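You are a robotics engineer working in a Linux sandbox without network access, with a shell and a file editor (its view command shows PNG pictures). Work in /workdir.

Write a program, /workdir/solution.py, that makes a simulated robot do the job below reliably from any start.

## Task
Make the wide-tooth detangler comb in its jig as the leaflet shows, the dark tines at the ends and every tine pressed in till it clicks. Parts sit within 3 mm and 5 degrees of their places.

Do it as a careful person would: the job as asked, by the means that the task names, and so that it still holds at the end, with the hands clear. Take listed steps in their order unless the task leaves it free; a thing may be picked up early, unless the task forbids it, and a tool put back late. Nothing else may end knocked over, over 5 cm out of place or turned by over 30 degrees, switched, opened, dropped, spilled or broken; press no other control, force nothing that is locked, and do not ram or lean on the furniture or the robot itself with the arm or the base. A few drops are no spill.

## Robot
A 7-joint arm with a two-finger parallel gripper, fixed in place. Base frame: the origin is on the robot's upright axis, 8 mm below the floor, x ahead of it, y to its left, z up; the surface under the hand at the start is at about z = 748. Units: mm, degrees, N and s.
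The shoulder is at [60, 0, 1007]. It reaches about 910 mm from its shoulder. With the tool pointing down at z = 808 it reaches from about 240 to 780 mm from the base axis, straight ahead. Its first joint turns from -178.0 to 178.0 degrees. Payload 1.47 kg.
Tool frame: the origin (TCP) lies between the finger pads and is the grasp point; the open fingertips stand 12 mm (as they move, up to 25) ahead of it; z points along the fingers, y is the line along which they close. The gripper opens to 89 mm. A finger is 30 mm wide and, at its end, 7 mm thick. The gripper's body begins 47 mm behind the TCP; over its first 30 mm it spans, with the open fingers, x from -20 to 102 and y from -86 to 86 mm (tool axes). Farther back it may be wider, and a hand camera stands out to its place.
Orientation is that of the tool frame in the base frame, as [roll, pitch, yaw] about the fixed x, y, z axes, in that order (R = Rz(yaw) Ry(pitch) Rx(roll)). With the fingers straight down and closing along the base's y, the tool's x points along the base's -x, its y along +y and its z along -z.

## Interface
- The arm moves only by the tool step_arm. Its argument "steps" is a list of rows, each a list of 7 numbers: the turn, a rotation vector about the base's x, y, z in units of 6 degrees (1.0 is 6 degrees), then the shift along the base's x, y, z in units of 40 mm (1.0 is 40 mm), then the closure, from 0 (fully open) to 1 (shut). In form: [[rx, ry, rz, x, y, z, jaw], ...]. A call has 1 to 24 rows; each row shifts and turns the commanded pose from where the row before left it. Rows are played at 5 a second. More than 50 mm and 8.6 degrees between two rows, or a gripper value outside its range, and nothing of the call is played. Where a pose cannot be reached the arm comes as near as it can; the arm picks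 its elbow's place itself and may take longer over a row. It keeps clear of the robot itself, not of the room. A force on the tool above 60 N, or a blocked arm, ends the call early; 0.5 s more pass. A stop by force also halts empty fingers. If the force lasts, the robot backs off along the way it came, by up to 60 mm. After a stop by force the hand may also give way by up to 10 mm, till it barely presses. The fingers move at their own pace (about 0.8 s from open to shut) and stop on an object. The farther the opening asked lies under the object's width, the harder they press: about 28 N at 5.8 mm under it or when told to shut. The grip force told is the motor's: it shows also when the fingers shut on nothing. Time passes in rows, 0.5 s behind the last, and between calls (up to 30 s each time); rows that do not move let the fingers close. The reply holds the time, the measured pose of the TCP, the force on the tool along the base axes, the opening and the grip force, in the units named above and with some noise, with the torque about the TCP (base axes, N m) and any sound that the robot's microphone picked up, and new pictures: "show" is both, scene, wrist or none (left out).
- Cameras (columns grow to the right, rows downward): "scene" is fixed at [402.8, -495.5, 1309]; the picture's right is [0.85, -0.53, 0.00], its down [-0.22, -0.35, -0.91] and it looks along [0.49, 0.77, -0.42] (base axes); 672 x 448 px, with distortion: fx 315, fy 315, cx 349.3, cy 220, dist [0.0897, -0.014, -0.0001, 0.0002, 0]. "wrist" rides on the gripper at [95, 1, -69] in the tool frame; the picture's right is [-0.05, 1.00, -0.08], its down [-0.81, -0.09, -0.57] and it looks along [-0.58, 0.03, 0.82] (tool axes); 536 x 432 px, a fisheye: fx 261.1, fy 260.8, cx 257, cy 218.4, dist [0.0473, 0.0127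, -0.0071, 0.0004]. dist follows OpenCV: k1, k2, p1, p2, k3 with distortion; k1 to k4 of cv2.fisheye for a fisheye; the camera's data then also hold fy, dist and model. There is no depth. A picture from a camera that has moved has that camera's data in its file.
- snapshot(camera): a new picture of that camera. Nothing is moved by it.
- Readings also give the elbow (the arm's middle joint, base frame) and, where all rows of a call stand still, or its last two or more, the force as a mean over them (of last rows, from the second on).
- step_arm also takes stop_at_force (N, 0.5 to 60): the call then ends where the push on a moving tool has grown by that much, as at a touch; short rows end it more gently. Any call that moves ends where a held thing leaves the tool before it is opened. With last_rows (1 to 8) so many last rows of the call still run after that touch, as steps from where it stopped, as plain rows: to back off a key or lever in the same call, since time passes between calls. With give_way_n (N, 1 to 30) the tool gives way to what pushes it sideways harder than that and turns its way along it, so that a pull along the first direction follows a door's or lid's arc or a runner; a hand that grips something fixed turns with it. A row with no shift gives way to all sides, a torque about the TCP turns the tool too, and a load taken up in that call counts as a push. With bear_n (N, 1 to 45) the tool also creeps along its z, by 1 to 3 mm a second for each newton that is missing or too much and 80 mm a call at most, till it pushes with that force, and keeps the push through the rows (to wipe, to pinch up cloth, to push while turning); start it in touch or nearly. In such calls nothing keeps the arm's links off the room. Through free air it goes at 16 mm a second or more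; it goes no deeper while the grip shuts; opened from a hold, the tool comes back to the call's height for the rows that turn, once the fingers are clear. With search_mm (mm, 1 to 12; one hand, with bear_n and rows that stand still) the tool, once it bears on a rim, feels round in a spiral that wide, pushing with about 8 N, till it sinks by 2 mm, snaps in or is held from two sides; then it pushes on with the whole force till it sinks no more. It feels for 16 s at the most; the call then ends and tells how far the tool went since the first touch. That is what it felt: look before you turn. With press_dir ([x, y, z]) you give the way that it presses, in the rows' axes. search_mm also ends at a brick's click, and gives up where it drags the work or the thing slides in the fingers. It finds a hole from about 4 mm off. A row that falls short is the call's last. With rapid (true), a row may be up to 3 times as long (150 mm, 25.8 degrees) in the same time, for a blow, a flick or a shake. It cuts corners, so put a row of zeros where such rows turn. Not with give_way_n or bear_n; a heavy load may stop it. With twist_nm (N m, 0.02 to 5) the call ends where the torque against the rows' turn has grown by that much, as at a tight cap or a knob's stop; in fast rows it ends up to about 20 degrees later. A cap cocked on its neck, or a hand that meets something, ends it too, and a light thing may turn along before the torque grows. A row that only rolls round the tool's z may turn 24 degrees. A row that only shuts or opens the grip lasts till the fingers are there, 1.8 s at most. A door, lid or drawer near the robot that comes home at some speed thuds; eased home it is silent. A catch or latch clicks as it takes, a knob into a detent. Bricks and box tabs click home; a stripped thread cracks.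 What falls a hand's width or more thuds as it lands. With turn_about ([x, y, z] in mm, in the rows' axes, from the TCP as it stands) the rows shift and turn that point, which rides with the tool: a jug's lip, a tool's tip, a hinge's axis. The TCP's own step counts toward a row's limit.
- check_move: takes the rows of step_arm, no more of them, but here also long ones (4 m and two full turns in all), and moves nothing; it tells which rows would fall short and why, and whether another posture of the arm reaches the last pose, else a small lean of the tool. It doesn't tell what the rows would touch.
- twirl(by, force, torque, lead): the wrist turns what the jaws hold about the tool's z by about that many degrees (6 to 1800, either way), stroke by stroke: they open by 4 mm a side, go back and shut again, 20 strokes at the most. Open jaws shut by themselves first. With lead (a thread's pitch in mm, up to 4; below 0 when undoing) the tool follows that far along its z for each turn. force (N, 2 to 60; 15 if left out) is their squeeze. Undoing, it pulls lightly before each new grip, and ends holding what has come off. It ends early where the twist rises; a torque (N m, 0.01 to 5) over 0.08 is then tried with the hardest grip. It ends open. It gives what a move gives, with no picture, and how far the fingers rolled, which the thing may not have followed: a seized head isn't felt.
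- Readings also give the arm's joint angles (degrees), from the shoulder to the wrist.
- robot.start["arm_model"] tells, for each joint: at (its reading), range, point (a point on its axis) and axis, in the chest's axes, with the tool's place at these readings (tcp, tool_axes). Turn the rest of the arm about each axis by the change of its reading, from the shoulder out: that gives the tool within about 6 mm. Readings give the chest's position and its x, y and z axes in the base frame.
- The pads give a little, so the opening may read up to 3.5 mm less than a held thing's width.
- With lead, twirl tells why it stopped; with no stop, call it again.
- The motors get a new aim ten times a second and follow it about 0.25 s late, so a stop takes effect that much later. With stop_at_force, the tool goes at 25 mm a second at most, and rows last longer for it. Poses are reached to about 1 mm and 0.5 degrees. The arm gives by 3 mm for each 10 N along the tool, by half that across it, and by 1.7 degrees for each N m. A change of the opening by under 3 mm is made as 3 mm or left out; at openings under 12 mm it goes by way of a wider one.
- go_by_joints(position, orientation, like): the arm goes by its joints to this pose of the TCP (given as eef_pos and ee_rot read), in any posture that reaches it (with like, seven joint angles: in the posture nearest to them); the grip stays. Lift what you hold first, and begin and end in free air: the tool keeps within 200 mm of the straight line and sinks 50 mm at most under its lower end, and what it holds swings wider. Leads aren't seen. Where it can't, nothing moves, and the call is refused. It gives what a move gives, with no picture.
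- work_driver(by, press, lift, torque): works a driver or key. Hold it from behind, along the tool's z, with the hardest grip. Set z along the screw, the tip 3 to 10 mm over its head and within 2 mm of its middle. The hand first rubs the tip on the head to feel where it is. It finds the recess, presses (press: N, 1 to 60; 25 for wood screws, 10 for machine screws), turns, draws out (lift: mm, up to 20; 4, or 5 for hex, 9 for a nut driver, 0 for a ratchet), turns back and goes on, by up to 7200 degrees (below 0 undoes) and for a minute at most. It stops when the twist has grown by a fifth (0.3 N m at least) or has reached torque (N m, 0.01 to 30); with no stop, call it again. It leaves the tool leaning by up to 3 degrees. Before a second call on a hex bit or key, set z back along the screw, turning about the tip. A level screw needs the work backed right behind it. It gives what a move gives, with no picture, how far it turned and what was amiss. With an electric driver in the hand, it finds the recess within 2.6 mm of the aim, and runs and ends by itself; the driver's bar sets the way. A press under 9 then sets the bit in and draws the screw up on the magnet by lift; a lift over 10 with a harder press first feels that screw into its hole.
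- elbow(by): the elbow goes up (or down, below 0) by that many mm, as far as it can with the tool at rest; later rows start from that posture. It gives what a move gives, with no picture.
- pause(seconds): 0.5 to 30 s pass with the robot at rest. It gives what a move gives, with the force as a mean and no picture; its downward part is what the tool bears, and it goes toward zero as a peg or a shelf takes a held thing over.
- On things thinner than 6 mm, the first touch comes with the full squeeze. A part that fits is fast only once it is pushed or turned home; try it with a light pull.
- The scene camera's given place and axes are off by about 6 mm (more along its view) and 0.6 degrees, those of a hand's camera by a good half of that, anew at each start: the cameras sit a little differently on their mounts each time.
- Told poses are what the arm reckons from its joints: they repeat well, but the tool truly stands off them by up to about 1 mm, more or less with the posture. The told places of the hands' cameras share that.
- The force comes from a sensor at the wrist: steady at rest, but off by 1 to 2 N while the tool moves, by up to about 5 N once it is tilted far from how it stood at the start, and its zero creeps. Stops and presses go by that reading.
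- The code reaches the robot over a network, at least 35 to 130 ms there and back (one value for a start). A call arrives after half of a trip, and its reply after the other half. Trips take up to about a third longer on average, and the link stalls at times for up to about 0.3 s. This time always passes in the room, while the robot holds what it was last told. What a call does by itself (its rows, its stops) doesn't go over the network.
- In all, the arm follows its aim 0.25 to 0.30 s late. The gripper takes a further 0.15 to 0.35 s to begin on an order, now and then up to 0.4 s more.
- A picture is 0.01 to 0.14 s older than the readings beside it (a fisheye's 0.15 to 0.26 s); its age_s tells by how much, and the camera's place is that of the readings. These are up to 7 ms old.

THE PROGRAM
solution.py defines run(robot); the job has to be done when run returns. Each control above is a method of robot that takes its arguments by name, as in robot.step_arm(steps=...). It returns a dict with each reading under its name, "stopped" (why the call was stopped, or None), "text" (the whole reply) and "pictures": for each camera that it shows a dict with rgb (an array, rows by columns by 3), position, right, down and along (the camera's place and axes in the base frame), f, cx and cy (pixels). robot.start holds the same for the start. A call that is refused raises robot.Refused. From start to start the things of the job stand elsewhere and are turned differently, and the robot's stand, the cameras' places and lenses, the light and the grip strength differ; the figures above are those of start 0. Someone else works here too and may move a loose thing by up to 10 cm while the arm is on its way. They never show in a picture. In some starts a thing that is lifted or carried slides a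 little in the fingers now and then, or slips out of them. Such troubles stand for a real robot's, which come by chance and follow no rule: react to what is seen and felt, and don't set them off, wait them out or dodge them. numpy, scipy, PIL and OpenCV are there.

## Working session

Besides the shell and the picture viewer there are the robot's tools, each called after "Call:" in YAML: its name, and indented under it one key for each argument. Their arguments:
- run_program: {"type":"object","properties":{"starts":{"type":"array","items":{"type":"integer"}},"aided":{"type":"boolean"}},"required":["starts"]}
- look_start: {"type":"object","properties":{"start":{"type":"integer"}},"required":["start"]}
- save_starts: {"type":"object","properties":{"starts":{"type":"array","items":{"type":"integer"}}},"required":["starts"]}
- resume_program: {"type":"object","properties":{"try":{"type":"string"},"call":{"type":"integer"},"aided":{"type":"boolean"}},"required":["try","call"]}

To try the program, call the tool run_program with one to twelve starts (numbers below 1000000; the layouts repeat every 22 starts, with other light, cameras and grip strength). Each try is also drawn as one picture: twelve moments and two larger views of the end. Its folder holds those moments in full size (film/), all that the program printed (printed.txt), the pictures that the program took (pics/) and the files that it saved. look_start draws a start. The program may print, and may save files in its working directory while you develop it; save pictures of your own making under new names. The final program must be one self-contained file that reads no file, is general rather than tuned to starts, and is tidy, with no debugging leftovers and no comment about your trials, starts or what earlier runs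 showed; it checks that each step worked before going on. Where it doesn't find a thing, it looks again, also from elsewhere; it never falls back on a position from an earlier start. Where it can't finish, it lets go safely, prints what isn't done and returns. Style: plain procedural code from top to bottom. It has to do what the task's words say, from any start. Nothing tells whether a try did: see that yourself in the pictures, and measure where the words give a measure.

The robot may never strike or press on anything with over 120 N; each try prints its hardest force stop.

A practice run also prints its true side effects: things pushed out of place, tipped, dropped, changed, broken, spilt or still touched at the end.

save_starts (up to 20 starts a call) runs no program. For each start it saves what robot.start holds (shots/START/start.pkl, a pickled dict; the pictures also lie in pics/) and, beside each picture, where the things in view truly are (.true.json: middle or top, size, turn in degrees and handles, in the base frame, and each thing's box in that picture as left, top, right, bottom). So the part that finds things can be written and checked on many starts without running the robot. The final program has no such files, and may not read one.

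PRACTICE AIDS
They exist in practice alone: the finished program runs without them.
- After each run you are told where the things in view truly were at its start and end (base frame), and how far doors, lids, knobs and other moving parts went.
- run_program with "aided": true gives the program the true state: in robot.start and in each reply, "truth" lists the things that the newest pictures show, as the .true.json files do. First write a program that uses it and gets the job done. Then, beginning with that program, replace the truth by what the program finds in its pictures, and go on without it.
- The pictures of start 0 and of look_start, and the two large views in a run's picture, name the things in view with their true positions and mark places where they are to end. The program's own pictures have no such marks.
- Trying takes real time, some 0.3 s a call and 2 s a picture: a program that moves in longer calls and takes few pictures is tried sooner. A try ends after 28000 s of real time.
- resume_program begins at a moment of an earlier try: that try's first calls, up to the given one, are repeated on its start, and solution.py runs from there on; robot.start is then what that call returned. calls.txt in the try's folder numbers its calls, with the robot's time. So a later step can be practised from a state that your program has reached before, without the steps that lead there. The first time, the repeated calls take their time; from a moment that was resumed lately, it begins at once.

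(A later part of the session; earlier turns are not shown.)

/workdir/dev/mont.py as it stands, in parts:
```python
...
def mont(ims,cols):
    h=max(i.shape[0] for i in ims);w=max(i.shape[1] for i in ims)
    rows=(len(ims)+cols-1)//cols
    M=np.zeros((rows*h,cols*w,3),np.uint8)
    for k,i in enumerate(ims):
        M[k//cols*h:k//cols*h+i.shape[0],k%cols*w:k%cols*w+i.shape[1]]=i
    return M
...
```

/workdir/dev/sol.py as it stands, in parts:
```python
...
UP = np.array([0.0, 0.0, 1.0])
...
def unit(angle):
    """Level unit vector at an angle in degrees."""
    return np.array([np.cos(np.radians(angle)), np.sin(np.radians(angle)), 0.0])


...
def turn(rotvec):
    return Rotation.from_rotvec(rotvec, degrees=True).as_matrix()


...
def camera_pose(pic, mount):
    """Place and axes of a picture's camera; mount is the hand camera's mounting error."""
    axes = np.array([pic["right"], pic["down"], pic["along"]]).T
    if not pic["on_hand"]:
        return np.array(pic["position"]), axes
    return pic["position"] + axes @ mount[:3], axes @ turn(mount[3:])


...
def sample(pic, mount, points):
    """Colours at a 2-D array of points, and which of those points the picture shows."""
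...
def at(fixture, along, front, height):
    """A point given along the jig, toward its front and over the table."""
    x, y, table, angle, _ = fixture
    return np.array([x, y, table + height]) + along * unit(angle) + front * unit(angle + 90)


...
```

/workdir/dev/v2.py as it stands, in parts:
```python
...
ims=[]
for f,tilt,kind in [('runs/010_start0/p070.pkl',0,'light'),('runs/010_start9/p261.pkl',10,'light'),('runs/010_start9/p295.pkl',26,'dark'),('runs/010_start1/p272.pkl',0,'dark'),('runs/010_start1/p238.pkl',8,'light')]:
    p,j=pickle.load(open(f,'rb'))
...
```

Call:
run_program:
  starts: [1,9,2,3,4,5]
  aided: true

```text
start 1: the program ran to its end; ended at 396 s after 322 calls; force stops 0; side effects: none; picture: runs/011_start1/film.png
truly, at the start (base frame, mm): comb spine middle [574.0, -6.0, 748.0], turned -164.0 degrees; end tine middle [767.0, 31.0, 776.0], turned -8.0 degrees; comb tine middle [371.0, 85.0, 774.0], turned -8.0 degrees; comb tine middle [773.0, 75.0, 774.0], turned -8.0 degrees; comb tine middle [389.0, 219.0, 774.0], turned -8.0 degrees; comb tine middle [377.0, 130.0, 774.0], turned -8.0 degrees; comb tine middle [779.0, 120.0, 774.0], turned -8.0 degrees; comb tine middle [785.0, 164.0, 774.0], turned -8.0 degrees; end tine middle [383.0, 174.0, 776.0], turned -8.0 degrees; dial middle [386.0, -420.0, 893.0], turned to 0.0 degrees (shut 0.0, open 355.0); kitchen timer middle [386.0, -420.0, 863.0], turned -32.0 degrees; stirring rod middle [258.0, -415.0, 917.0], turned 13.0 degrees; utensil pot middle [239.0, -420.0, 880.0], turned 13.0 degrees
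truly, at the end (base frame, mm): comb spine middle [577.0, 124.0, 756.0], turned -8.0 degrees; end tine middle [591.0, 123.0, 790.0], turned 51.0 degrees; comb tine middle [511.0, 134.0, 788.0], turned -8.0 degrees; comb tine middle [543.0, 129.0, 788.0], turned 95.0 degrees; comb tine middle [495.0, 136.0, 788.0], turned -12.0 degrees; comb tine middle [527.0, 131.0, 788.0], turned 3.0 degrees; comb tine middle [559.0, 127.0, 788.0], turned 112.0 degrees; comb tine middle [574.0, 125.0, 788.0], turned 113.0 degrees; end tine middle [479.0, 138.0, 790.0], turned -8.0 degrees; comb leaflet middle [565.0, 350.0, 863.0], turned -14.0 degrees; lavender roller bottle middle [866.0, 145.0, 768.0], turned -15.0 degrees; jojoba roller bottle middle [858.0, -11.0, 768.0], turned -22.0 degrees; rosemary roller bottle middle [930.0, 40.0, 768.0], turned -29.0 degrees; rosehip roller bottle middle [988.0, 95.0, 768.0], turned -39.0 degrees
truly, parts that move: dial turns from 0 (shut) to 355 (open) degrees: 0 at the start, 0 to 0 on the way, 0 at the end

start 9: the program ran to its end; ended at 411 s after 355 calls; force stops 0; side effects: none; picture: runs/011_start9/film.png
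truly, at the start (base frame, mm): comb spine middle [469.0, -153.0, 761.0], turned -56.0 degrees; end tine middle [835.0, -152.0, 787.0], turned -135.0 degrees; comb tine middle [748.0, -64.0, 785.0], turned -135.0 degrees; comb tine middle [777.0, -94.0, 785.0], turned -135.0 degrees; comb tine middle [806.0, -123.0, 785.0], turned -135.0 degrees; comb tine middle [464.0, -346.0, 785.0], turned -135.0 degrees; comb tine middle [493.0, -375.0, 785.0], turned -135.0 degrees; comb tine middle [551.0, -434.0, 785.0], turned -135.0 degrees; end tine middle [522.0, -405.0, 787.0], turned -135.0 degrees; dial middle [345.0, 261.0, 908.0], turned to 0.0 degrees (shut 0.0, open 355.0); kitchen timer middle [345.0, 261.0, 877.0], turned -111.0 degrees; stirring rod middle [380.0, 387.0, 942.0], turned -134.0 degrees; utensil pot middle [395.0, 403.0, 900.0], turned -134.0 degrees
truly, at the end (base frame, mm): comb spine middle [649.0, -249.0, 769.0], turned -135.0 degrees; end tine middle [641.0, -257.0, 800.0], turned -124.0 degrees; comb tine middle [672.0, -226.0, 798.0], turned -135.0 degrees; comb tine middle [662.0, -237.0, 798.0], turned -105.0 degrees; comb tine middle [651.0, -247.0, 798.0], turned -105.0 degrees; comb tine middle [683.0, -216.0, 798.0], turned -135.0 degrees; comb tine middle [693.0, -205.0, 798.0], turned -166.0 degrees; comb tine middle [704.0, -195.0, 798.0], turned -136.0 degrees; end tine middle [714.0, -185.0, 800.0], turned -136.0 degrees; comb leaflet middle [809.0, -411.0, 890.0], turned -133.0 degrees; jojoba roller bottle middle [359.0, -348.0, 784.0], turned -167.0 degrees; lavender roller bottle middle [473.0, -520.0, 784.0], turned -114.0 degrees; rosemary roller bottle middle [400.0, -463.0, 784.0], turned 177.0 degrees; rosehip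 roller bottle middle [366.0, -534.0, 784.0], turned -122.0 degrees
truly, parts that move: dial turns from 0 (shut) to 355 (open) degrees: 0 at the start, 0 to 0 on the way, 0 at the end

start 2: the program ran to its end; ended at 155 s after 99 calls; force stops 0; side effects: none; picture: runs/011_start2/film.png
truly, at the start (base frame, mm): comb spine middle [550.0, 148.0, 760.0], turned 69.0 degrees; end tine middle [737.0, 366.0, 786.0], turned -95.0 degrees; comb tine middle [611.0, 378.0, 784.0], turned -95.0 degrees; comb tine middle [653.0, 374.0, 784.0], turned -95.0 degrees; comb tine middle [695.0, 370.0, 784.0], turned -95.0 degrees; comb tine middle [574.0, -21.0, 784.0], turned -95.0 degrees; comb tine middle [659.0, -28.0, 784.0], turned -95.0 degrees; comb tine middle [701.0, -32.0, 784.0], turned -95.0 degrees; end tine middle [617.0, -25.0, 786.0], turned -95.0 degrees; dial middle [85.0, 390.0, 906.0], turned to 0.0 degrees (shut 0.0, open 355.0); kitchen timer middle [85.0, 390.0, 875.0], turned -60.0 degrees; utensil pot middle [14.0, 475.0, 899.0], turned -135.0 degrees; lab beaker middle [-108.0, 348.0, 906.0], turned -157.0 degrees
truly, at the end (base frame, mm): comb spine middle [659.0, 99.0, 772.0], turned -94.0 degrees; end tine middle [737.0, 366.0, 786.0], turned -95.0 degrees; comb tine middle [611.0, 378.0, 784.0], turned -95.0 degrees; comb tine middle [653.0, 374.0, 784.0], turned -95.0 degrees; comb tine middle [695.0, 370.0, 784.0], turned -95.0 degrees; comb tine middle [574.0, -21.0, 784.0], turned -95.0 degrees; comb tine middle [659.0, -28.0, 784.0], turned -95.0 degrees; comb tine middle [701.0, -32.0, 784.0], turned -95.0 degrees; end tine middle [617.0, -25.0, 786.0], turned -95.0 degrees; comb leaflet middle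 [894.0, 118.0, 877.0], turned -101.0 degrees; rosemary roller bottle middle [562.0, -162.0, 779.0], turned -127.0 degrees
truly, parts that move: dial turns from 0 (shut) to 355 (open) degrees: 0 at the start, 0 to 0 on the way, 0 at the end
not done: the spine wasn't found with its holes up

start 3: the program ran to its end; ended at 444 s after 337 calls; force stops 0; side effects: none; picture: runs/011_start3/film.png
truly, at the start (base frame, mm): comb spine middle [281.0, -524.0, 757.0], turned 8.0 degrees; end tine middle [498.0, -562.0, 783.0], turned -174.0 degrees; comb tine middle [490.0, -481.0, 781.0], turned -174.0 degrees; comb tine middle [494.0, -522.0, 781.0], turned -174.0 degrees; comb tine middle [96.0, -563.0, 781.0], turned -174.0 degrees; comb tine middle [92.0, -522.0, 781.0], turned -174.0 degrees; comb tine middle [100.0, -603.0, 781.0], turned -174.0 degrees; comb tine middle [105.0, -643.0, 781.0], turned -174.0 degrees; end tine middle [502.0, -602.0, 783.0], turned -174.0 degrees; jojoba roller bottle middle [-84.0, -483.0, 777.0], turned -123.0 degrees; rosemary roller bottle middle [-33.0, -576.0, 777.0], turned 132.0 degrees; lavender roller bottle middle [54.0, -594.0, 777.0], turned -158.0 degrees; green roller ball middle [-194.0, -512.0, 763.0], turned -174.0 degrees; rosehip roller bottle middle [-91.0, -696.0, 777.0], turned -123.0 degrees; yellow roller ball middle [-238.0, -517.0, 763.0], turned -174.0 degrees
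truly, at the end (base frame, mm): comb spine middle [298.0, -562.0, 765.0], turned -174.0 degrees; end tine middle [386.0, -553.0, 795.0], turned -84.0 degrees; comb tine middle [358.0, -556.0, 793.0], turned -174.0 degrees; comb tine middle [372.0, -554.0, 793.0], turned 145.0 degrees; comb tine middle [300.0, -562.0, 793.0], turned 175.0 degrees; comb tine middle [343.0, -557.0, 793.0], turned -134.0 degrees; comb tine middle [314.0, -560.0, 793.0], turned -174.0 degrees; comb tine middle [329.0, -559.0, 793.0], turned 156.0 degrees; end tine middle [286.0, -563.0, 795.0], turned -164.0 degrees; comb leaflet middle [409.0, -783.0, 877.0], turned 177.0 degrees; lavender roller bottle middle [54.0, -594.0, 777.0], turned -158.0 degrees; rosemary roller bottle middle [-33.0, -576.0, 777.0], turned 132.0 degrees; rosehip roller bottle middle [-91.0, -696.0, 777.0], turned -123.0 degrees

start 4: the program ran to its end; ended at 420 s after 344 calls; force stops 0; side effects: none; picture: runs/011_start4/film.png
truly, at the start (base frame, mm): comb spine middle [773.0, -104.0, 757.0], turned 124.0 degrees; end tine middle [397.0, -400.0, 782.0], turned -138.0 degrees; comb tine middle [695.0, -132.0, 780.0], turned -138.0 degrees; comb tine middle [748.0, -191.0, 780.0], turned -138.0 degrees; comb tine middle [775.0, -221.0, 780.0], turned -138.0 degrees; comb tine middle [424.0, -429.0, 780.0], turned -138.0 degrees; comb tine middle [451.0, -459.0, 780.0], turned -138.0 degrees; comb tine middle [478.0, -489.0, 780.0], turned -138.0 degrees; end tine middle [721.0, -162.0, 782.0], turned -138.0 degrees; stirring rod middle [358.0, 303.0, 936.0], turned -107.0 degrees; dial middle [247.0, 256.0, 904.0], turned to 0.0 degrees (shut 0.0, open 355.0); utensil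 pot middle [364.0, 323.0, 895.0], turned -107.0 degrees; kitchen timer middle [247.0, 256.0, 873.0], turned -130.0 degrees
truly, at the end (base frame, mm): comb spine middle [586.0, -310.0, 765.0], turned -138.0 degrees; end tine middle [651.0, -251.0, 795.0], turned -94.0 degrees; comb tine middle [609.0, -290.0, 793.0], turned -107.0 degrees; comb tine middle [598.0, -299.0, 793.0], turned -138.0 degrees; comb tine middle [588.0, -308.0, 793.0], turned -124.0 degrees; comb tine middle [640.0, -261.0, 793.0], turned -96.0 degrees; comb tine middle [630.0, -270.0, 793.0], turned -97.0 degrees; comb tine middle [619.0, -280.0, 793.0], turned -138.0 degrees; end tine middle [577.0, -318.0, 795.0], turned -138.0 degrees; comb leaflet middle [712.0, -544.0, 883.0], turned -135.0 degrees; jojoba roller bottle middle [354.0, -465.0, 778.0], turned -157.0 degrees; lavender roller bottle middle [391.0, -564.0, 778.0], turned -130.0 degrees
truly, parts that move: dial turns from 0 (shut) to 355 (open) degrees: 0 at the start, 0 to 0 on the way, 0 at the end

start 5: the program ran to its end; ended at 410 s after 315 calls; force stops 0; side effects: none; picture: runs/011_start5/film.png
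truly, at the start (base frame, mm): comb spine middle [548.0, 119.0, 747.0], turned -85.0 degrees; end tine middle [677.0, 304.0, 774.0], turned -101.0 degrees; comb tine middle [718.0, 296.0, 772.0], turned -101.0 degrees; comb tine middle [680.0, -104.0, 772.0], turned -101.0 degrees; comb tine middle [759.0, 288.0, 772.0], turned -101.0 degrees; comb tine middle [558.0, -80.0, 772.0], turned -101.0 degrees; comb tine middle [599.0, -88.0, 772.0], turned -101.0 degrees; comb tine middle [639.0, -96.0, 772.0], turned -101.0 degrees; end tine middle [637.0, 312.0, 774.0], turned -101.0 degrees; dial middle [50.0, 331.0, 894.0], turned to 0.0 degrees (shut 0.0, open 355.0); kitchen timer middle [50.0, 331.0, 863.0], turned -71.0 degrees; stirring rod middle [53.0, 479.0, 924.0], turned -123.0 degrees; utensil pot middle [64.0, 497.0, 884.0], turned -123.0 degrees
truly, at the end (base frame, mm): comb spine middle [658.0, 104.0, 755.0], turned -101.0 degrees; end tine middle [656.0, 92.0, 787.0], turned -103.0 degrees; comb tine middle [662.0, 121.0, 785.0], turned -24.0 degrees; comb tine middle [673.0, 180.0, 785.0], turned -132.0 degrees; comb tine middle [658.0, 107.0, 786.0], turned -90.0 degrees; comb tine middle [664.0, 136.0, 785.0], turned -102.0 degrees; comb tine middle [667.0, 150.0, 785.0], turned -130.0 degrees; comb tine middle [670.0, 165.0, 785.0], turned -131.0 degrees; end tine middle [676.0, 194.0, 787.0], turned -101.0 degrees; comb leaflet middle [851.0, -58.0, 862.0], turned -93.0 degrees; lavender roller bottle middle [630.0, -199.0, 770.0], turned -86.0 degrees; jojoba roller bottle middle [485.0, -165.0, 770.0], turned -44.0 degrees; rosehip roller bottle middle [640.0, -255.0, 770.0], turned -86.0 degrees
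truly, parts that move: dial turns from 0 (shut) to 355 (open) degrees: 0 at the start, 0 to 0 on the way, 0 at the end
```

```bash
cd /workdir && cat runs/011_start2/log.txt | cut -c1-220; for s in 1 9 3 4 5; do echo == $s; grep -E "holes|foot \[|nudge|RESULT . False|ODD" runs/011_start$s/log.txt | sed "s/array//g; s/'true', //; s/  */ /g" | cut -c1-110; done
```

```text
[19] survey [ 2.99 -0.59 -4.21  0.14  0.55 -0.23] [656.21 173.   747.7   84.9    1.05] 43 0.23
[19] racked ['dark', 'light', 'light', 'light', 'light', 'light', 'dark', 'light']
[21] spine off [-34.57 103.71  -6.15] 164.32 -0.01
[21] spine grip (50.66046173865719, 0, 0.0, 0.0)
[25] over spine [ 549.22  148.15  769.66 -110.65   -0.05] 8 ('true', array([-0.15,  0.78, -9.66]), 0, 69.0)
[29] spine gap 16.4 16.03
[33] held spine [-0.23  0.56 -0.12] [-0.32 -1.45] 3 ('true', array([-74.57,  -0.19,  -2.34]), 1, -95.0)
[38] lower [-0.7  -0.62] [0.08 0.55] [-0.28 -0.04] [-0.51 -0.14] [-0.41 -0.16 -3.3 ]
[39] spine down 10.1 [-0.6  0.1  0.7]
[44] lower [0.97 0.32] [ 0.45 -0.09] [0.15 0.61] [ 0.22 -1.05] [-0.08 -0.39 -2.54]
[45] spine down 9.45 [-0.6 -0.3  0.5]
[50] lower [0.26 0.7 ] [-0.34 -0.6 ] [-0.55  0.69] [-0.45  0.31] [ 0.01 -0.14 -2.91]
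[51] spine down 9.83 [-0.7 -0.3  0.8]
[56] lower [ 0.74 -0.06] [-0.28 -0.16] [-0.38 -0.56] [-0.47  0.54] [-0.27  0.07 -2.63]
[57] spine down 4.61 [ 0.  -0.2  0.5]
[62] lower [0.99 0.87] [0.03 0.16] [-0.01 -0.38] [ 0.26 -0.38] [ 1.29 -0.31  3.07]
[63] spine down 3.93 [-3.4  0.   1.4]
[69] spine off [-75.27  -0.37   9.6 ] 0.13 -0.06
[69] spine grip (0.0, 0, 0.0, 0.0)
[73] over spine [649.32  98.   785.65  84.86  -0.06] 8 ('true', array([-0.03,  0.32, -9.65]), 0, -95.0)
[77] spine gap 16.0 16.03
[78] ODD 118.1 ['stopped in row 4: the held thing left the tool; the commanded pose is now the measured one'] [25.3, 31.3, -18.5, 92.2, 10.8, 58.2, 99.0] 0.0
== 1
[60] holes [ 0.19 -0.1 0. ] 0.04 8 (([ -0.08, -0.28, -10.17]), 0, -8.0)
[60] foot [0. 2.45] (([-0.28, 0.09, -0.98]), 20, -8.0) 20.0 [-8.73 0. 42.43]
[94] holes [0.84 0.66 0. ] -0.0 7 (([ 0.91, -0.14, -10.17]), 0, -8.0)
[94] foot [-1.1 -5.2] (([-0.76, 0.22, -0.35]), 20, -8.0) 20.0 [-8.51 0. 42.9 ]
[129] holes [0.99 0.34 0. ] 0.04 6 (([ 0.77, 0.85, -10.17]), 0, -8.0)
[129] foot [-0.2 2.6] (([-0.39, 0.03, -0.71]), 20, -8.0) 20.0 [-9.06 0. 42.67]
[162] holes [0.92 0.54 0. ] 0.05 5 (([ 0.77, 0.85, -10.17]), 0, -8.0)
[162] foot [-1. -5.35] (([-0.1 , 0.32, -1.12]), 20, 3.0) 20.0 [-8.9 0. 42.8]
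[195] holes [1.04 0.34 0. ] 0.06 4 (([ 0.77, 0.85, -10.17]), 0, -8.0)
[195] foot [-1.1 -5.95] (([-0.27, -0.13, -0.35]), 22, 92.0) 22.0 [-7.91 -0. 43.35]
[230] holes [0.77 0.47 0. ] 0.04 3 (([ -0.22, 0.71, -10.17]), 0, -8.0)
[230] foot [0.1 1.4] (([ 0.99, -0.06, -0.91]), 24, 110.0) 24.0 [-7.02 0. 43.05]
[265] holes [1.05 0.39 0. ] 0.02 2 (([ 0.77, 0.85, -10.17]), 0, -8.0)
[265] foot [-0.2 1.25] (([ 0.66, -0.51, -0.4 ]), 28, 109.0) 28.0 [-5.56 -0. 43.9 ]
[299] holes [1.12 0.5 0. ] -0.0 1 (([ 0.91, -0.15, -10.17]), 0, -8.0)
[299] foot [0.15 2.6 ] (([-0.44, 0.17, -0.03]), 20, 53.0) 20.0 [-8.27 -0. 41.91]
== 9
[59] holes [ 0.39 -0.23 0. ] 0.1 8 (([-1.39, -0.44, -9.6 ]), 0, -135.0)
[59] foot [0.2 1.1] (([-0.86, -0.38, -0.25]), 20, -136.0) 20.0 [-9.16 -0. 42.67]
[98] holes [0.06 0.01 0. ] 0.16 7 (([-0.69, 0.26, -9.6 ]), 0, -135.0)
[98] foot [0.35 1.25] (([-0.38, 0.23, -0.61]), 20, -135.0) 20.0 [-8.64 0. 42.49]
[137] holes [ 0.29 -0. 0. ] 0.13 6 (([-0.69, 0.26, -9.6 ]), 0, -135.0)
[137] foot [0.55 1.1 ] (([-0.2 , -0.63, -0.96]), 20, -167.0) 20.0 [-7.94 0. 43.23]
[176] holes [0.23 0.14 0. ] 0.15 5 (([-0.68, 0.26, -9.6 ]), 0, -135.0)
[176] foot [0.35 2.15] (([-0.38, -0.74, -0.59]), 20, -135.0) 20.0 [-8.37 0. 42.3 ]
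[215] holes [-0.29 0.05 0. ] 0.05 4 (([-0.68, 0.26, -9.6 ]), 0, -135.0)
[215] foot [0.6 1.4] (([-0.09, -0.3 , -0.59]), 20, -135.0) 20.0 [-8.59 0. 42.43]
[253] holes [0.16 0.21 0. ] 0.05 3 (([-0.68, 0.26, -9.6 ]), 0, -135.0)
[253] foot [-0.05 0.65] (([-0.07, -0.47, -0.36]), 22, -103.0) 22.0 [-7.95 0. 43.36]
[292] holes [0.57 0.14 0. ] 0.03 2 (([-0.69, 0.26, -9.6 ]), 0, -135.0)
[292] foot [0.35 0.35] (([-0.15, 0.5 , -0.53]), 30, -102.0) 30.0 [-5.2 0. 43.23]
[330] holes [0.27 0.2 0. ] -0.0 1 (([-0.68, 0.26, -9.6 ]), 0, -135.0)
[330] foot [-0.55 0.2 ] (([-0.55, -0.01, -0.09]), 46, -119.0) 46.0 [ 0.34 -0. 42.92]
== 3
[62] holes [ 0.06 -0.17 0. ] 0.1 8 (([-0.02, 0.67, -8.78]), 0, -174.0)
[62] foot [-0.2 0.95] (([ 1.16, 0.57, -1.04]), 20, -84.0) 20.0 [-8.06 -0. 42.87]
[95] holes [ 0.92 -0.15 0. ] 0.08 7 (([-0.02, 0.67, -8.78]), 0, -174.0)
[95] foot [0.1 0.95] (([-0.17, 0.58, -0.17]), 19, 143.0) 20.0 [-8.24 0. 43.13]
[133] holes [ 0.24 -0.06 0. ] 0.06 6 (([-0.02, 0.67, -8.78]), 0, -174.0)
[133] foot [0.1 1.85] (([ 0.63, 0.62, -0.66]), 20, -174.0) 20.0 [-7.73 -0. 42.37]
[170] holes [ 0.37 -0.01 0. ] 0.05 5 (([-0.02, 0.67, -8.78]), 0, -174.0)
[170] foot [0.2 1.85] (([-0.17, 0.94, 0.31]), 20, -132.0) 20.0 [-8.17 0. 42.07]
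[205] holes [ 0.27 -0.13 0. ] 0.08 4 (([-0.02, 0.67, -8.78]), 0, -174.0)
[205] foot [0.05 1.85] (([ 0.15, 0.71, -0.23]), 21, 154.0) 20.0 [-8.3 0. 42.2]
[242] holes [0.27 0.2 0. ] 0.07 3 (([-0.02, 0.67, -8.78]), 0, -174.0)
[242] foot [0.4 1.85] (([-0.26, 0.36, -0.31]), 20, -174.0) 20.0 [-8.48 -0. 41.94]
[278] holes [ 0.47 -0.03 0. ] 0.02 2 (([-0.02, 0.67, -8.78]), 0, -174.0)
[278] foot [0.25 1.85] (([ 0.34, 0.68, -0.29]), 20, 174.0) 20.0 [-8.05 -0. 43.27]
[314] holes [1.06 0. 0. ] -0.0 1 (([-0.02, 0.67, -8.78]), 0, -174.0)
[314] foot [-0.2 0.95] (([ 0.42, 0.3 , -0.25]), 32, -162.0) 32.0 [-4.21 0. 43.28]
== 4
[73] holes [ 0.57 -0.65 0. ] 0.02 8 (([-0.13, 0.43, -7.9 ]), 0, -138.0)
[73] foot [-0.15 1.55] (([ 0.49, 0.81, -0.02]), 20, -96.0) 20.0 [-8.41 -0. 42. ]
[110] holes [-0.08 0.06 0. ] 0.16 7 (([-0.13, 0.43, -7.9 ]), 0, -138.0)
[110] foot [-0.4 2.75] (([-0.56, 0.1 , 0.36]), 21, -94.0) 20.0 [-8. 0. 43.06]
[145] holes [ 0.77 -0.01 0. ] 0.13 6 (([ 0.54, 1.17, -7.9 ]), 0, -138.0)
[145] foot [-0.1 2.15] (([0.61, 0.58, 0.48]), 20, -96.0) 20.0 [-8.68 -0. 42.85]
[179] holes [0.3 0.24 0. ] 0.09 5 (([ 0.54, 1.17, -7.9 ]), 0, -138.0)
[179] foot [-0.15 1.7 ] (([0.69, 0.39, 0.32]), 20, -138.0) 20.0 [-8.5 -0. 43.05]
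[213] holes [0.26 0.25 0. ] 0.11 4 (([ 0.53, 1.18, -7.9 ]), 0, -138.0)
[213] foot [-0.25 1.4 ] (([ 0.69, 0.92, -0.17]), 20, -106.0) 20.0 [-8.37 -0. 42.15]
[246] holes [0.26 0.16 0. ] 0.12 3 (([ 0.54, 1.17, -7.9 ]), 0, -138.0)
[246] foot [-0.1 1.85] (([-0.24, 0.67, -0.04]), 22, -138.0) 22.0 [-7.7 -0. 42.04]
[280] holes [0.9 0.15 0. ] 0.04 2 (([ 0.54, 1.17, -7.9 ]), 0, -138.0)
[280] foot [-0.2 0.5] (([0.96, 0.67, 0.49]), 32, -126.0) 32.0 [-4.22 -0. 43.47]
[319] holes [1.15 0.38 0. ] -0.0 1 (([ 0.55, 1.17, -7.9 ]), 0, -138.0)
[319] foot [-0.2 2.15] (([ 0.71, 0.12, -0.65]), 20, -138.0) 20.0 [-8.19 -0. 42.69]
== 5
[59] holes [ 0.06 -0.13 0. ] 0.12 8 (([-2.3 , 0.81, -8.82]), 0, -101.0)
[59] foot [-0.4 1.55] (([-1.09, 0.3 , 0.07]), 20, -102.0) 20.0 [-8.51 0. 42.99]
[92] holes [-0.05 0.14 0. ] 0.11 7 (([-1.32, 1. , -8.82]), 0, -101.0)
[92] foot [-0.3 2. ] (([-1.04, 0.06, -0.41]), 20, -133.0) 20.0 [-8.3 -0. 42.35]
[124] holes [-0.04 0.19 0. ] 0.04 6 (([-1.32, 0.99, -8.82]), 0, -101.0)
[124] foot [-0.3 2.15] (([-1.43, 0.26, 0.52]), 20, -133.0) 20.0 [-9.24 -0. 42.49]
[158] holes [-0.02 0.01 0. ] 0.02 5 (([-1.33, 0.99, -8.82]), 0, -101.0)
[158] foot [-0.5 1.7] (([-0.75, -0.21, -0.29]), 20, -132.0) 20.0 [-8.59 -0. 42.39]
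[191] holes [-0.09 0.22 0. ] 0.1 4 (([-1.32, 1. , -8.82]), 0, -101.0)
[191] foot [-0.15 2.3 ] (([-1.13, -0.2 , 0.16]), 20, -101.0) 20.0 [-8.43 -0. 42.19]
[227] holes [0.14 0.01 0. ] 0.04 3 (([-1.32, 1. , -8.82]), 0, -101.0)
[227] foot [-0.65 1.55] (([-0.21, 0.14, -0.49]), 22, -22.0) 22.0 [-7.89 -0. 42.99]
[260] holes [0.13 0.14 0. ] 0.0 2 (([-1.32, 1. , -8.82]), 0, -101.0)
[260] foot [-0.8 0.95] (([-1.55, -0.44, 0.88]), 34, -89.0) 34.0 [-3.35 -0. 44.18]
[293] holes [0.31 0.28 0. ] -0.0 1 (([-1.33, 0.99, -8.82]), 0, -101.0)
[293] foot [-0.2 1.55] (([-0.38, 0.35, -0.63]), 20, -102.0) 20.0 [-8. 0. 42.02]
```

View /workdir/runs/011_start2/film.png

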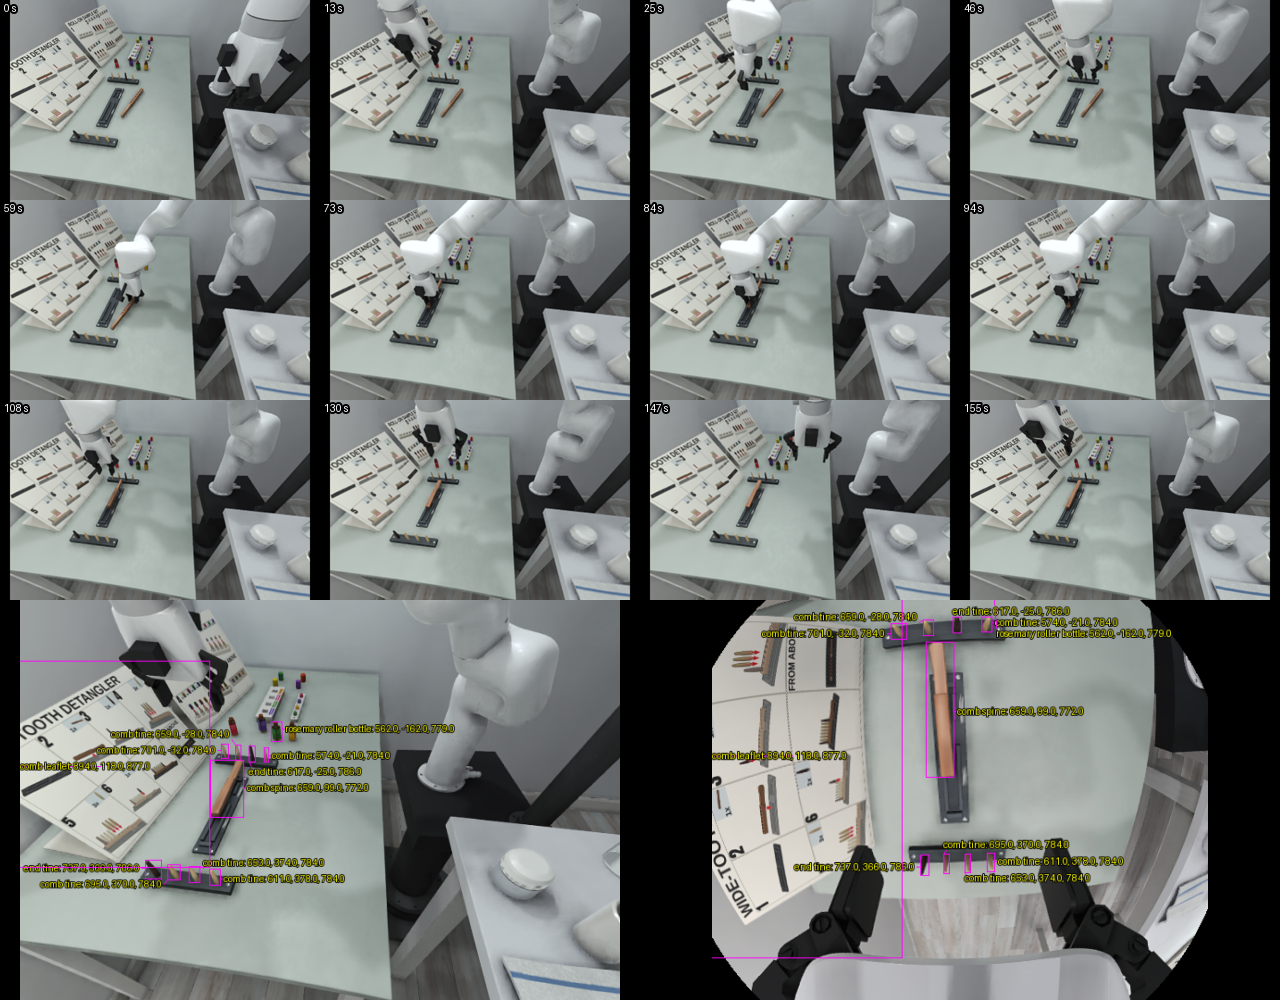

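```bash
cd /workdir && sed -n 20,36p runs/011_start2/calls.txt | cut -c1-150; python3 - <<'E'
import pickle,cv2,numpy as np,sys
sys.path.insert(0,'dev')
from mont import mont
import glob
print(sorted(glob.glob('runs/011_start2/p*.pkl')))
ims=[]
for n in (25,33,73,sorted(glob.glob('runs/011_start2/p*.pkl'))[-7][-7:-4]):
    p,j=pickle.load(open('runs/011_start2/p%03d.pkl'%int(n),'rb'))
    print(n,p['tcp'],[t for t in p['truth'] if 'spine' in t['name']])
    ims.append(cv2.resize(p['rgb'],None,fx=1.4,fy=1.4,interpolation=cv2.INTER_CUBIC))
cv2.imwrite('/tmp/a.png',mont(ims,2)[...,::-1])
E
```

```text
20 42.9 s step_arm
21 43.9 s step_arm
22 46.1 s step_arm
23 51.1 s step_arm
24 52.3 s step_arm
25 53.3 s step_arm
26 55.0 s step_arm
27 56.3 s step_arm
28 58.7 s step_arm
29 61.2 s step_arm
30 62.7 s step_arm
31 67.7 s step_arm
32 68.9 s step_arm
33 69.9 s step_arm
34 70.8 s step_arm
35 71.5 s step_arm
36 72.3 s step_arm
['runs/011_start2/p005.pkl', 'runs/011_start2/p007.pkl', 'runs/011_start2/p009.pkl', 'runs/011_start2/p011.pkl', 'runs/011_start2/p013.pkl', 'runs/011_start2/p015.pkl', 'runs/011_start2/p017.pkl', 'runs/011_start2/p019.pkl', 'runs/011_start2/p021.pkl', 'runs/011_start2/p025.pkl', 'runs/011_start2/p033.pkl', 'runs/011_start2/p067.pkl', 'runs/011_start2/p069.pkl', 'runs/011_start2/p073.pkl', 'runs/011_start2/p083.pkl', 'runs/011_start2/p085.pkl', 'runs/011_start2/p087.pkl', 'runs/011_start2/p089.pkl', 'runs/011_start2/p091.pkl', 'runs/011_start2/p093.pkl', 'runs/011_start2/p095.pkl', 'runs/011_start2/p097.pkl', 'runs/011_start2/p099.pkl']
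25 [547.3 139.8 852.3] [{'name': 'comb spine', 'centre': [550.0, 148.0, 760.0], 'size': [212.0, 16.0, 23.0], 'yaw': 69.0, 'tilt': 0, 'foot_top_z': [748.0, 771.0]}]
33 [656.7 180.4 813.1] [{'name': 'comb spine', 'centre': [649.0, 98.0, 789.0], 'size': [212.0, 16.0, 23.0], 'yaw': -95.0, 'tilt': 1, 'foot_top_z': [777.0, 802.0]}]
73 [651.1 105.  866.9] [{'name': 'comb spine', 'centre': [649.0, 98.0, 776.0], 'size': [212.0, 16.0, 23.0], 'yaw': -95.0, 'tilt': 0, 'foot_top_z': [764.0, 787.0]}]
087 [ 537.4  188.4 1057.6] [{'name': 'comb spine', 'centre': [659.0, 99.0, 772.0], 'size': [212.0, 16.0, 23.0], 'yaw': -94.0, 'tilt': 90, 'foot_top_z': [764.0, 780.0]}]
```

View /tmp/a.png

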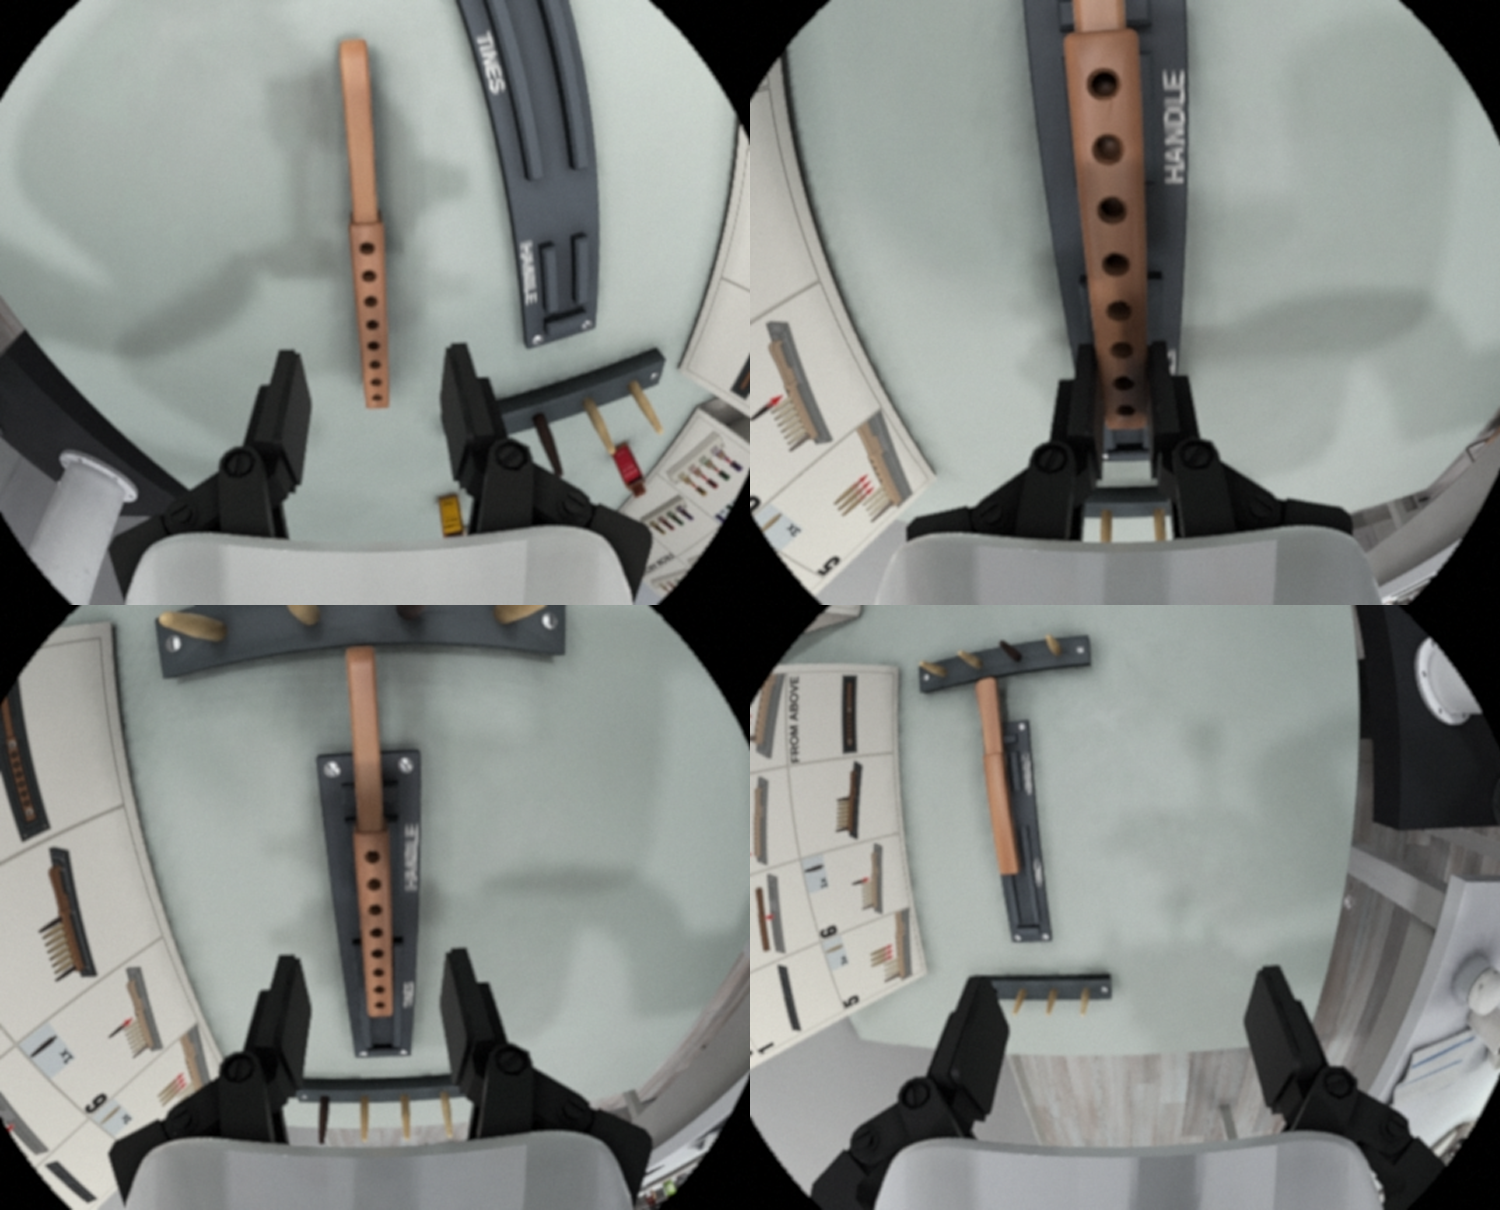

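```bash
cd /workdir && cat > dev/v4.py <<'E'
import sys,glob; sys.path.insert(0,'dev')
from sol import *
from mont import mont
_,j=pickle.load(open('runs/010_start0/p070.pkl','rb'))
def rect(f,h,a0,a1,f0,f1,k=5):
    p,_=pickle.load(open(f,'rb'))
    a=np.arange(a0,a1,1/k); fr=np.arange(f0,f1,1/k); F=j['fixture']
    pts=at(F,0,0,h)+a[None,:,None]*unit(F[3])+fr[:,None,None]*unit(F[3]+90)
    col,_=sample(p,j['mount'],pts); im=(255*(col/255)**0.6).astype(np.uint8).copy()
    for x in range(int(np.ceil(a0/10))*10,a1,10):
        c=int((x-a0)*k); cv2.line(im,(c,0),(c,8),(255,0,0)); cv2.putText(im,str(x),(c-12,20),0,0.35,(255,0,0))
    for y in range(int(np.ceil(f0/10))*10,f1,10):
        c=int((y-f0)*k); cv2.line(im,(0,c),(8,c),(255,0,0)); cv2.putText(im,str(y),(10,c+4),0,0.35,(255,0,0))
    print(f,(p['position']-F[:3])@turn(UP*F[3]))
    return im
ims=[rect('runs/010_start0/p007.pkl',11.2,-140,140,-30,30),rect('runs/010_start0/p013.pkl',11.2,-140,140,-30,30),rect('runs/010_start0/p044.pkl',26.8,-140,140,-30,30),rect('runs/010_start0/p011.pkl',14.35,170,230,-140,140).transpose(1,0,2)]
row=[]
for n in (94,129,162,195):
    p,_=pickle.load(open('runs/011_start1/p%03d.pkl'%n,'rb')); row.append(cv2.resize(p['rgb'][245:345,205:290],None,fx=4,fy=4,interpolation=cv2.INTER_CUBIC))
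M=mont(ims,1); r=np.hstack(row); r=np.pad(r,((0,0),(0,M.shape[1]-r.shape[1]),(0,0)))
cv2.imwrite('/tmp/a.png',np.vstack([M,r])[...,::-1])
E
python3 dev/v4.py; grep -h "lower" runs/011_start{1,9,3,4,5}/log.txt | python3 -c "
import sys,re,numpy as np
A=np.array([[float(x) for x in re.findall(r'-?\d+\.\d*',l.split('lower')[1])] for l in sys.stdin])
print(len(A),[np.hypot(A[:,2*k],A[:,2*k+1]).mean().round(2) for k in range(5)],[np.hypot(A[:,2*k],A[:,2*k+1]).max().round(2) for k in range(5)],A[:,10].mean(),A[:,10].std())"; grep -h eased runs/011_start{1,9,3,4,5}/log.txt | awk '{printf "%s/%s ", $(NF-1), $NF}'
```

```text
runs/010_start0/p007.pkl [-36.85  15.04 283.54]
runs/010_start0/p013.pkl [  1.05 -57.96 257.74]
runs/010_start0/p044.pkl [-60.81  -1.83 279.34]
runs/010_start0/p011.pkl [ 67.93 -49.37 225.64]
87 [np.float64(0.64), np.float64(0.5), np.float64(0.49), np.float64(0.49), np.float64(0.5)] [np.float64(1.86), np.float64(1.07), np.float64(1.35), np.float64(1.22), np.float64(1.68)] 0.001609195402298847 0.5691127871636217
1.34/8.81 0.15/12.86 0.77/8.83 -0.32/10.51 0.1/12.29 1.68/9.27 1.89/8.28 1.72/8.57 0.4/9.41 -0.1/9.64 0.54/9.0 0.11/9.48 0.32/9.11 0.98/8.87 0.75/8.84 0.1/9.02 0.74/7.95 0.2/9.89 0.34/9.02 0.61/8.71 0.65/8.84 0.34/9.08 0.52/9.17 1.34/7.65 0.66/11.61 0.47/8.45 0.95/7.95 0.45/8.65 1.65/6.77 0.55/8.45 0.73/9.12 0.71/12.72 3.08/5.47 1.55/7.38 1.17/7.94 1.52/7.46 1.71/7.65 1.3/7.44 2.92/5.28 1.32/8.25 
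```

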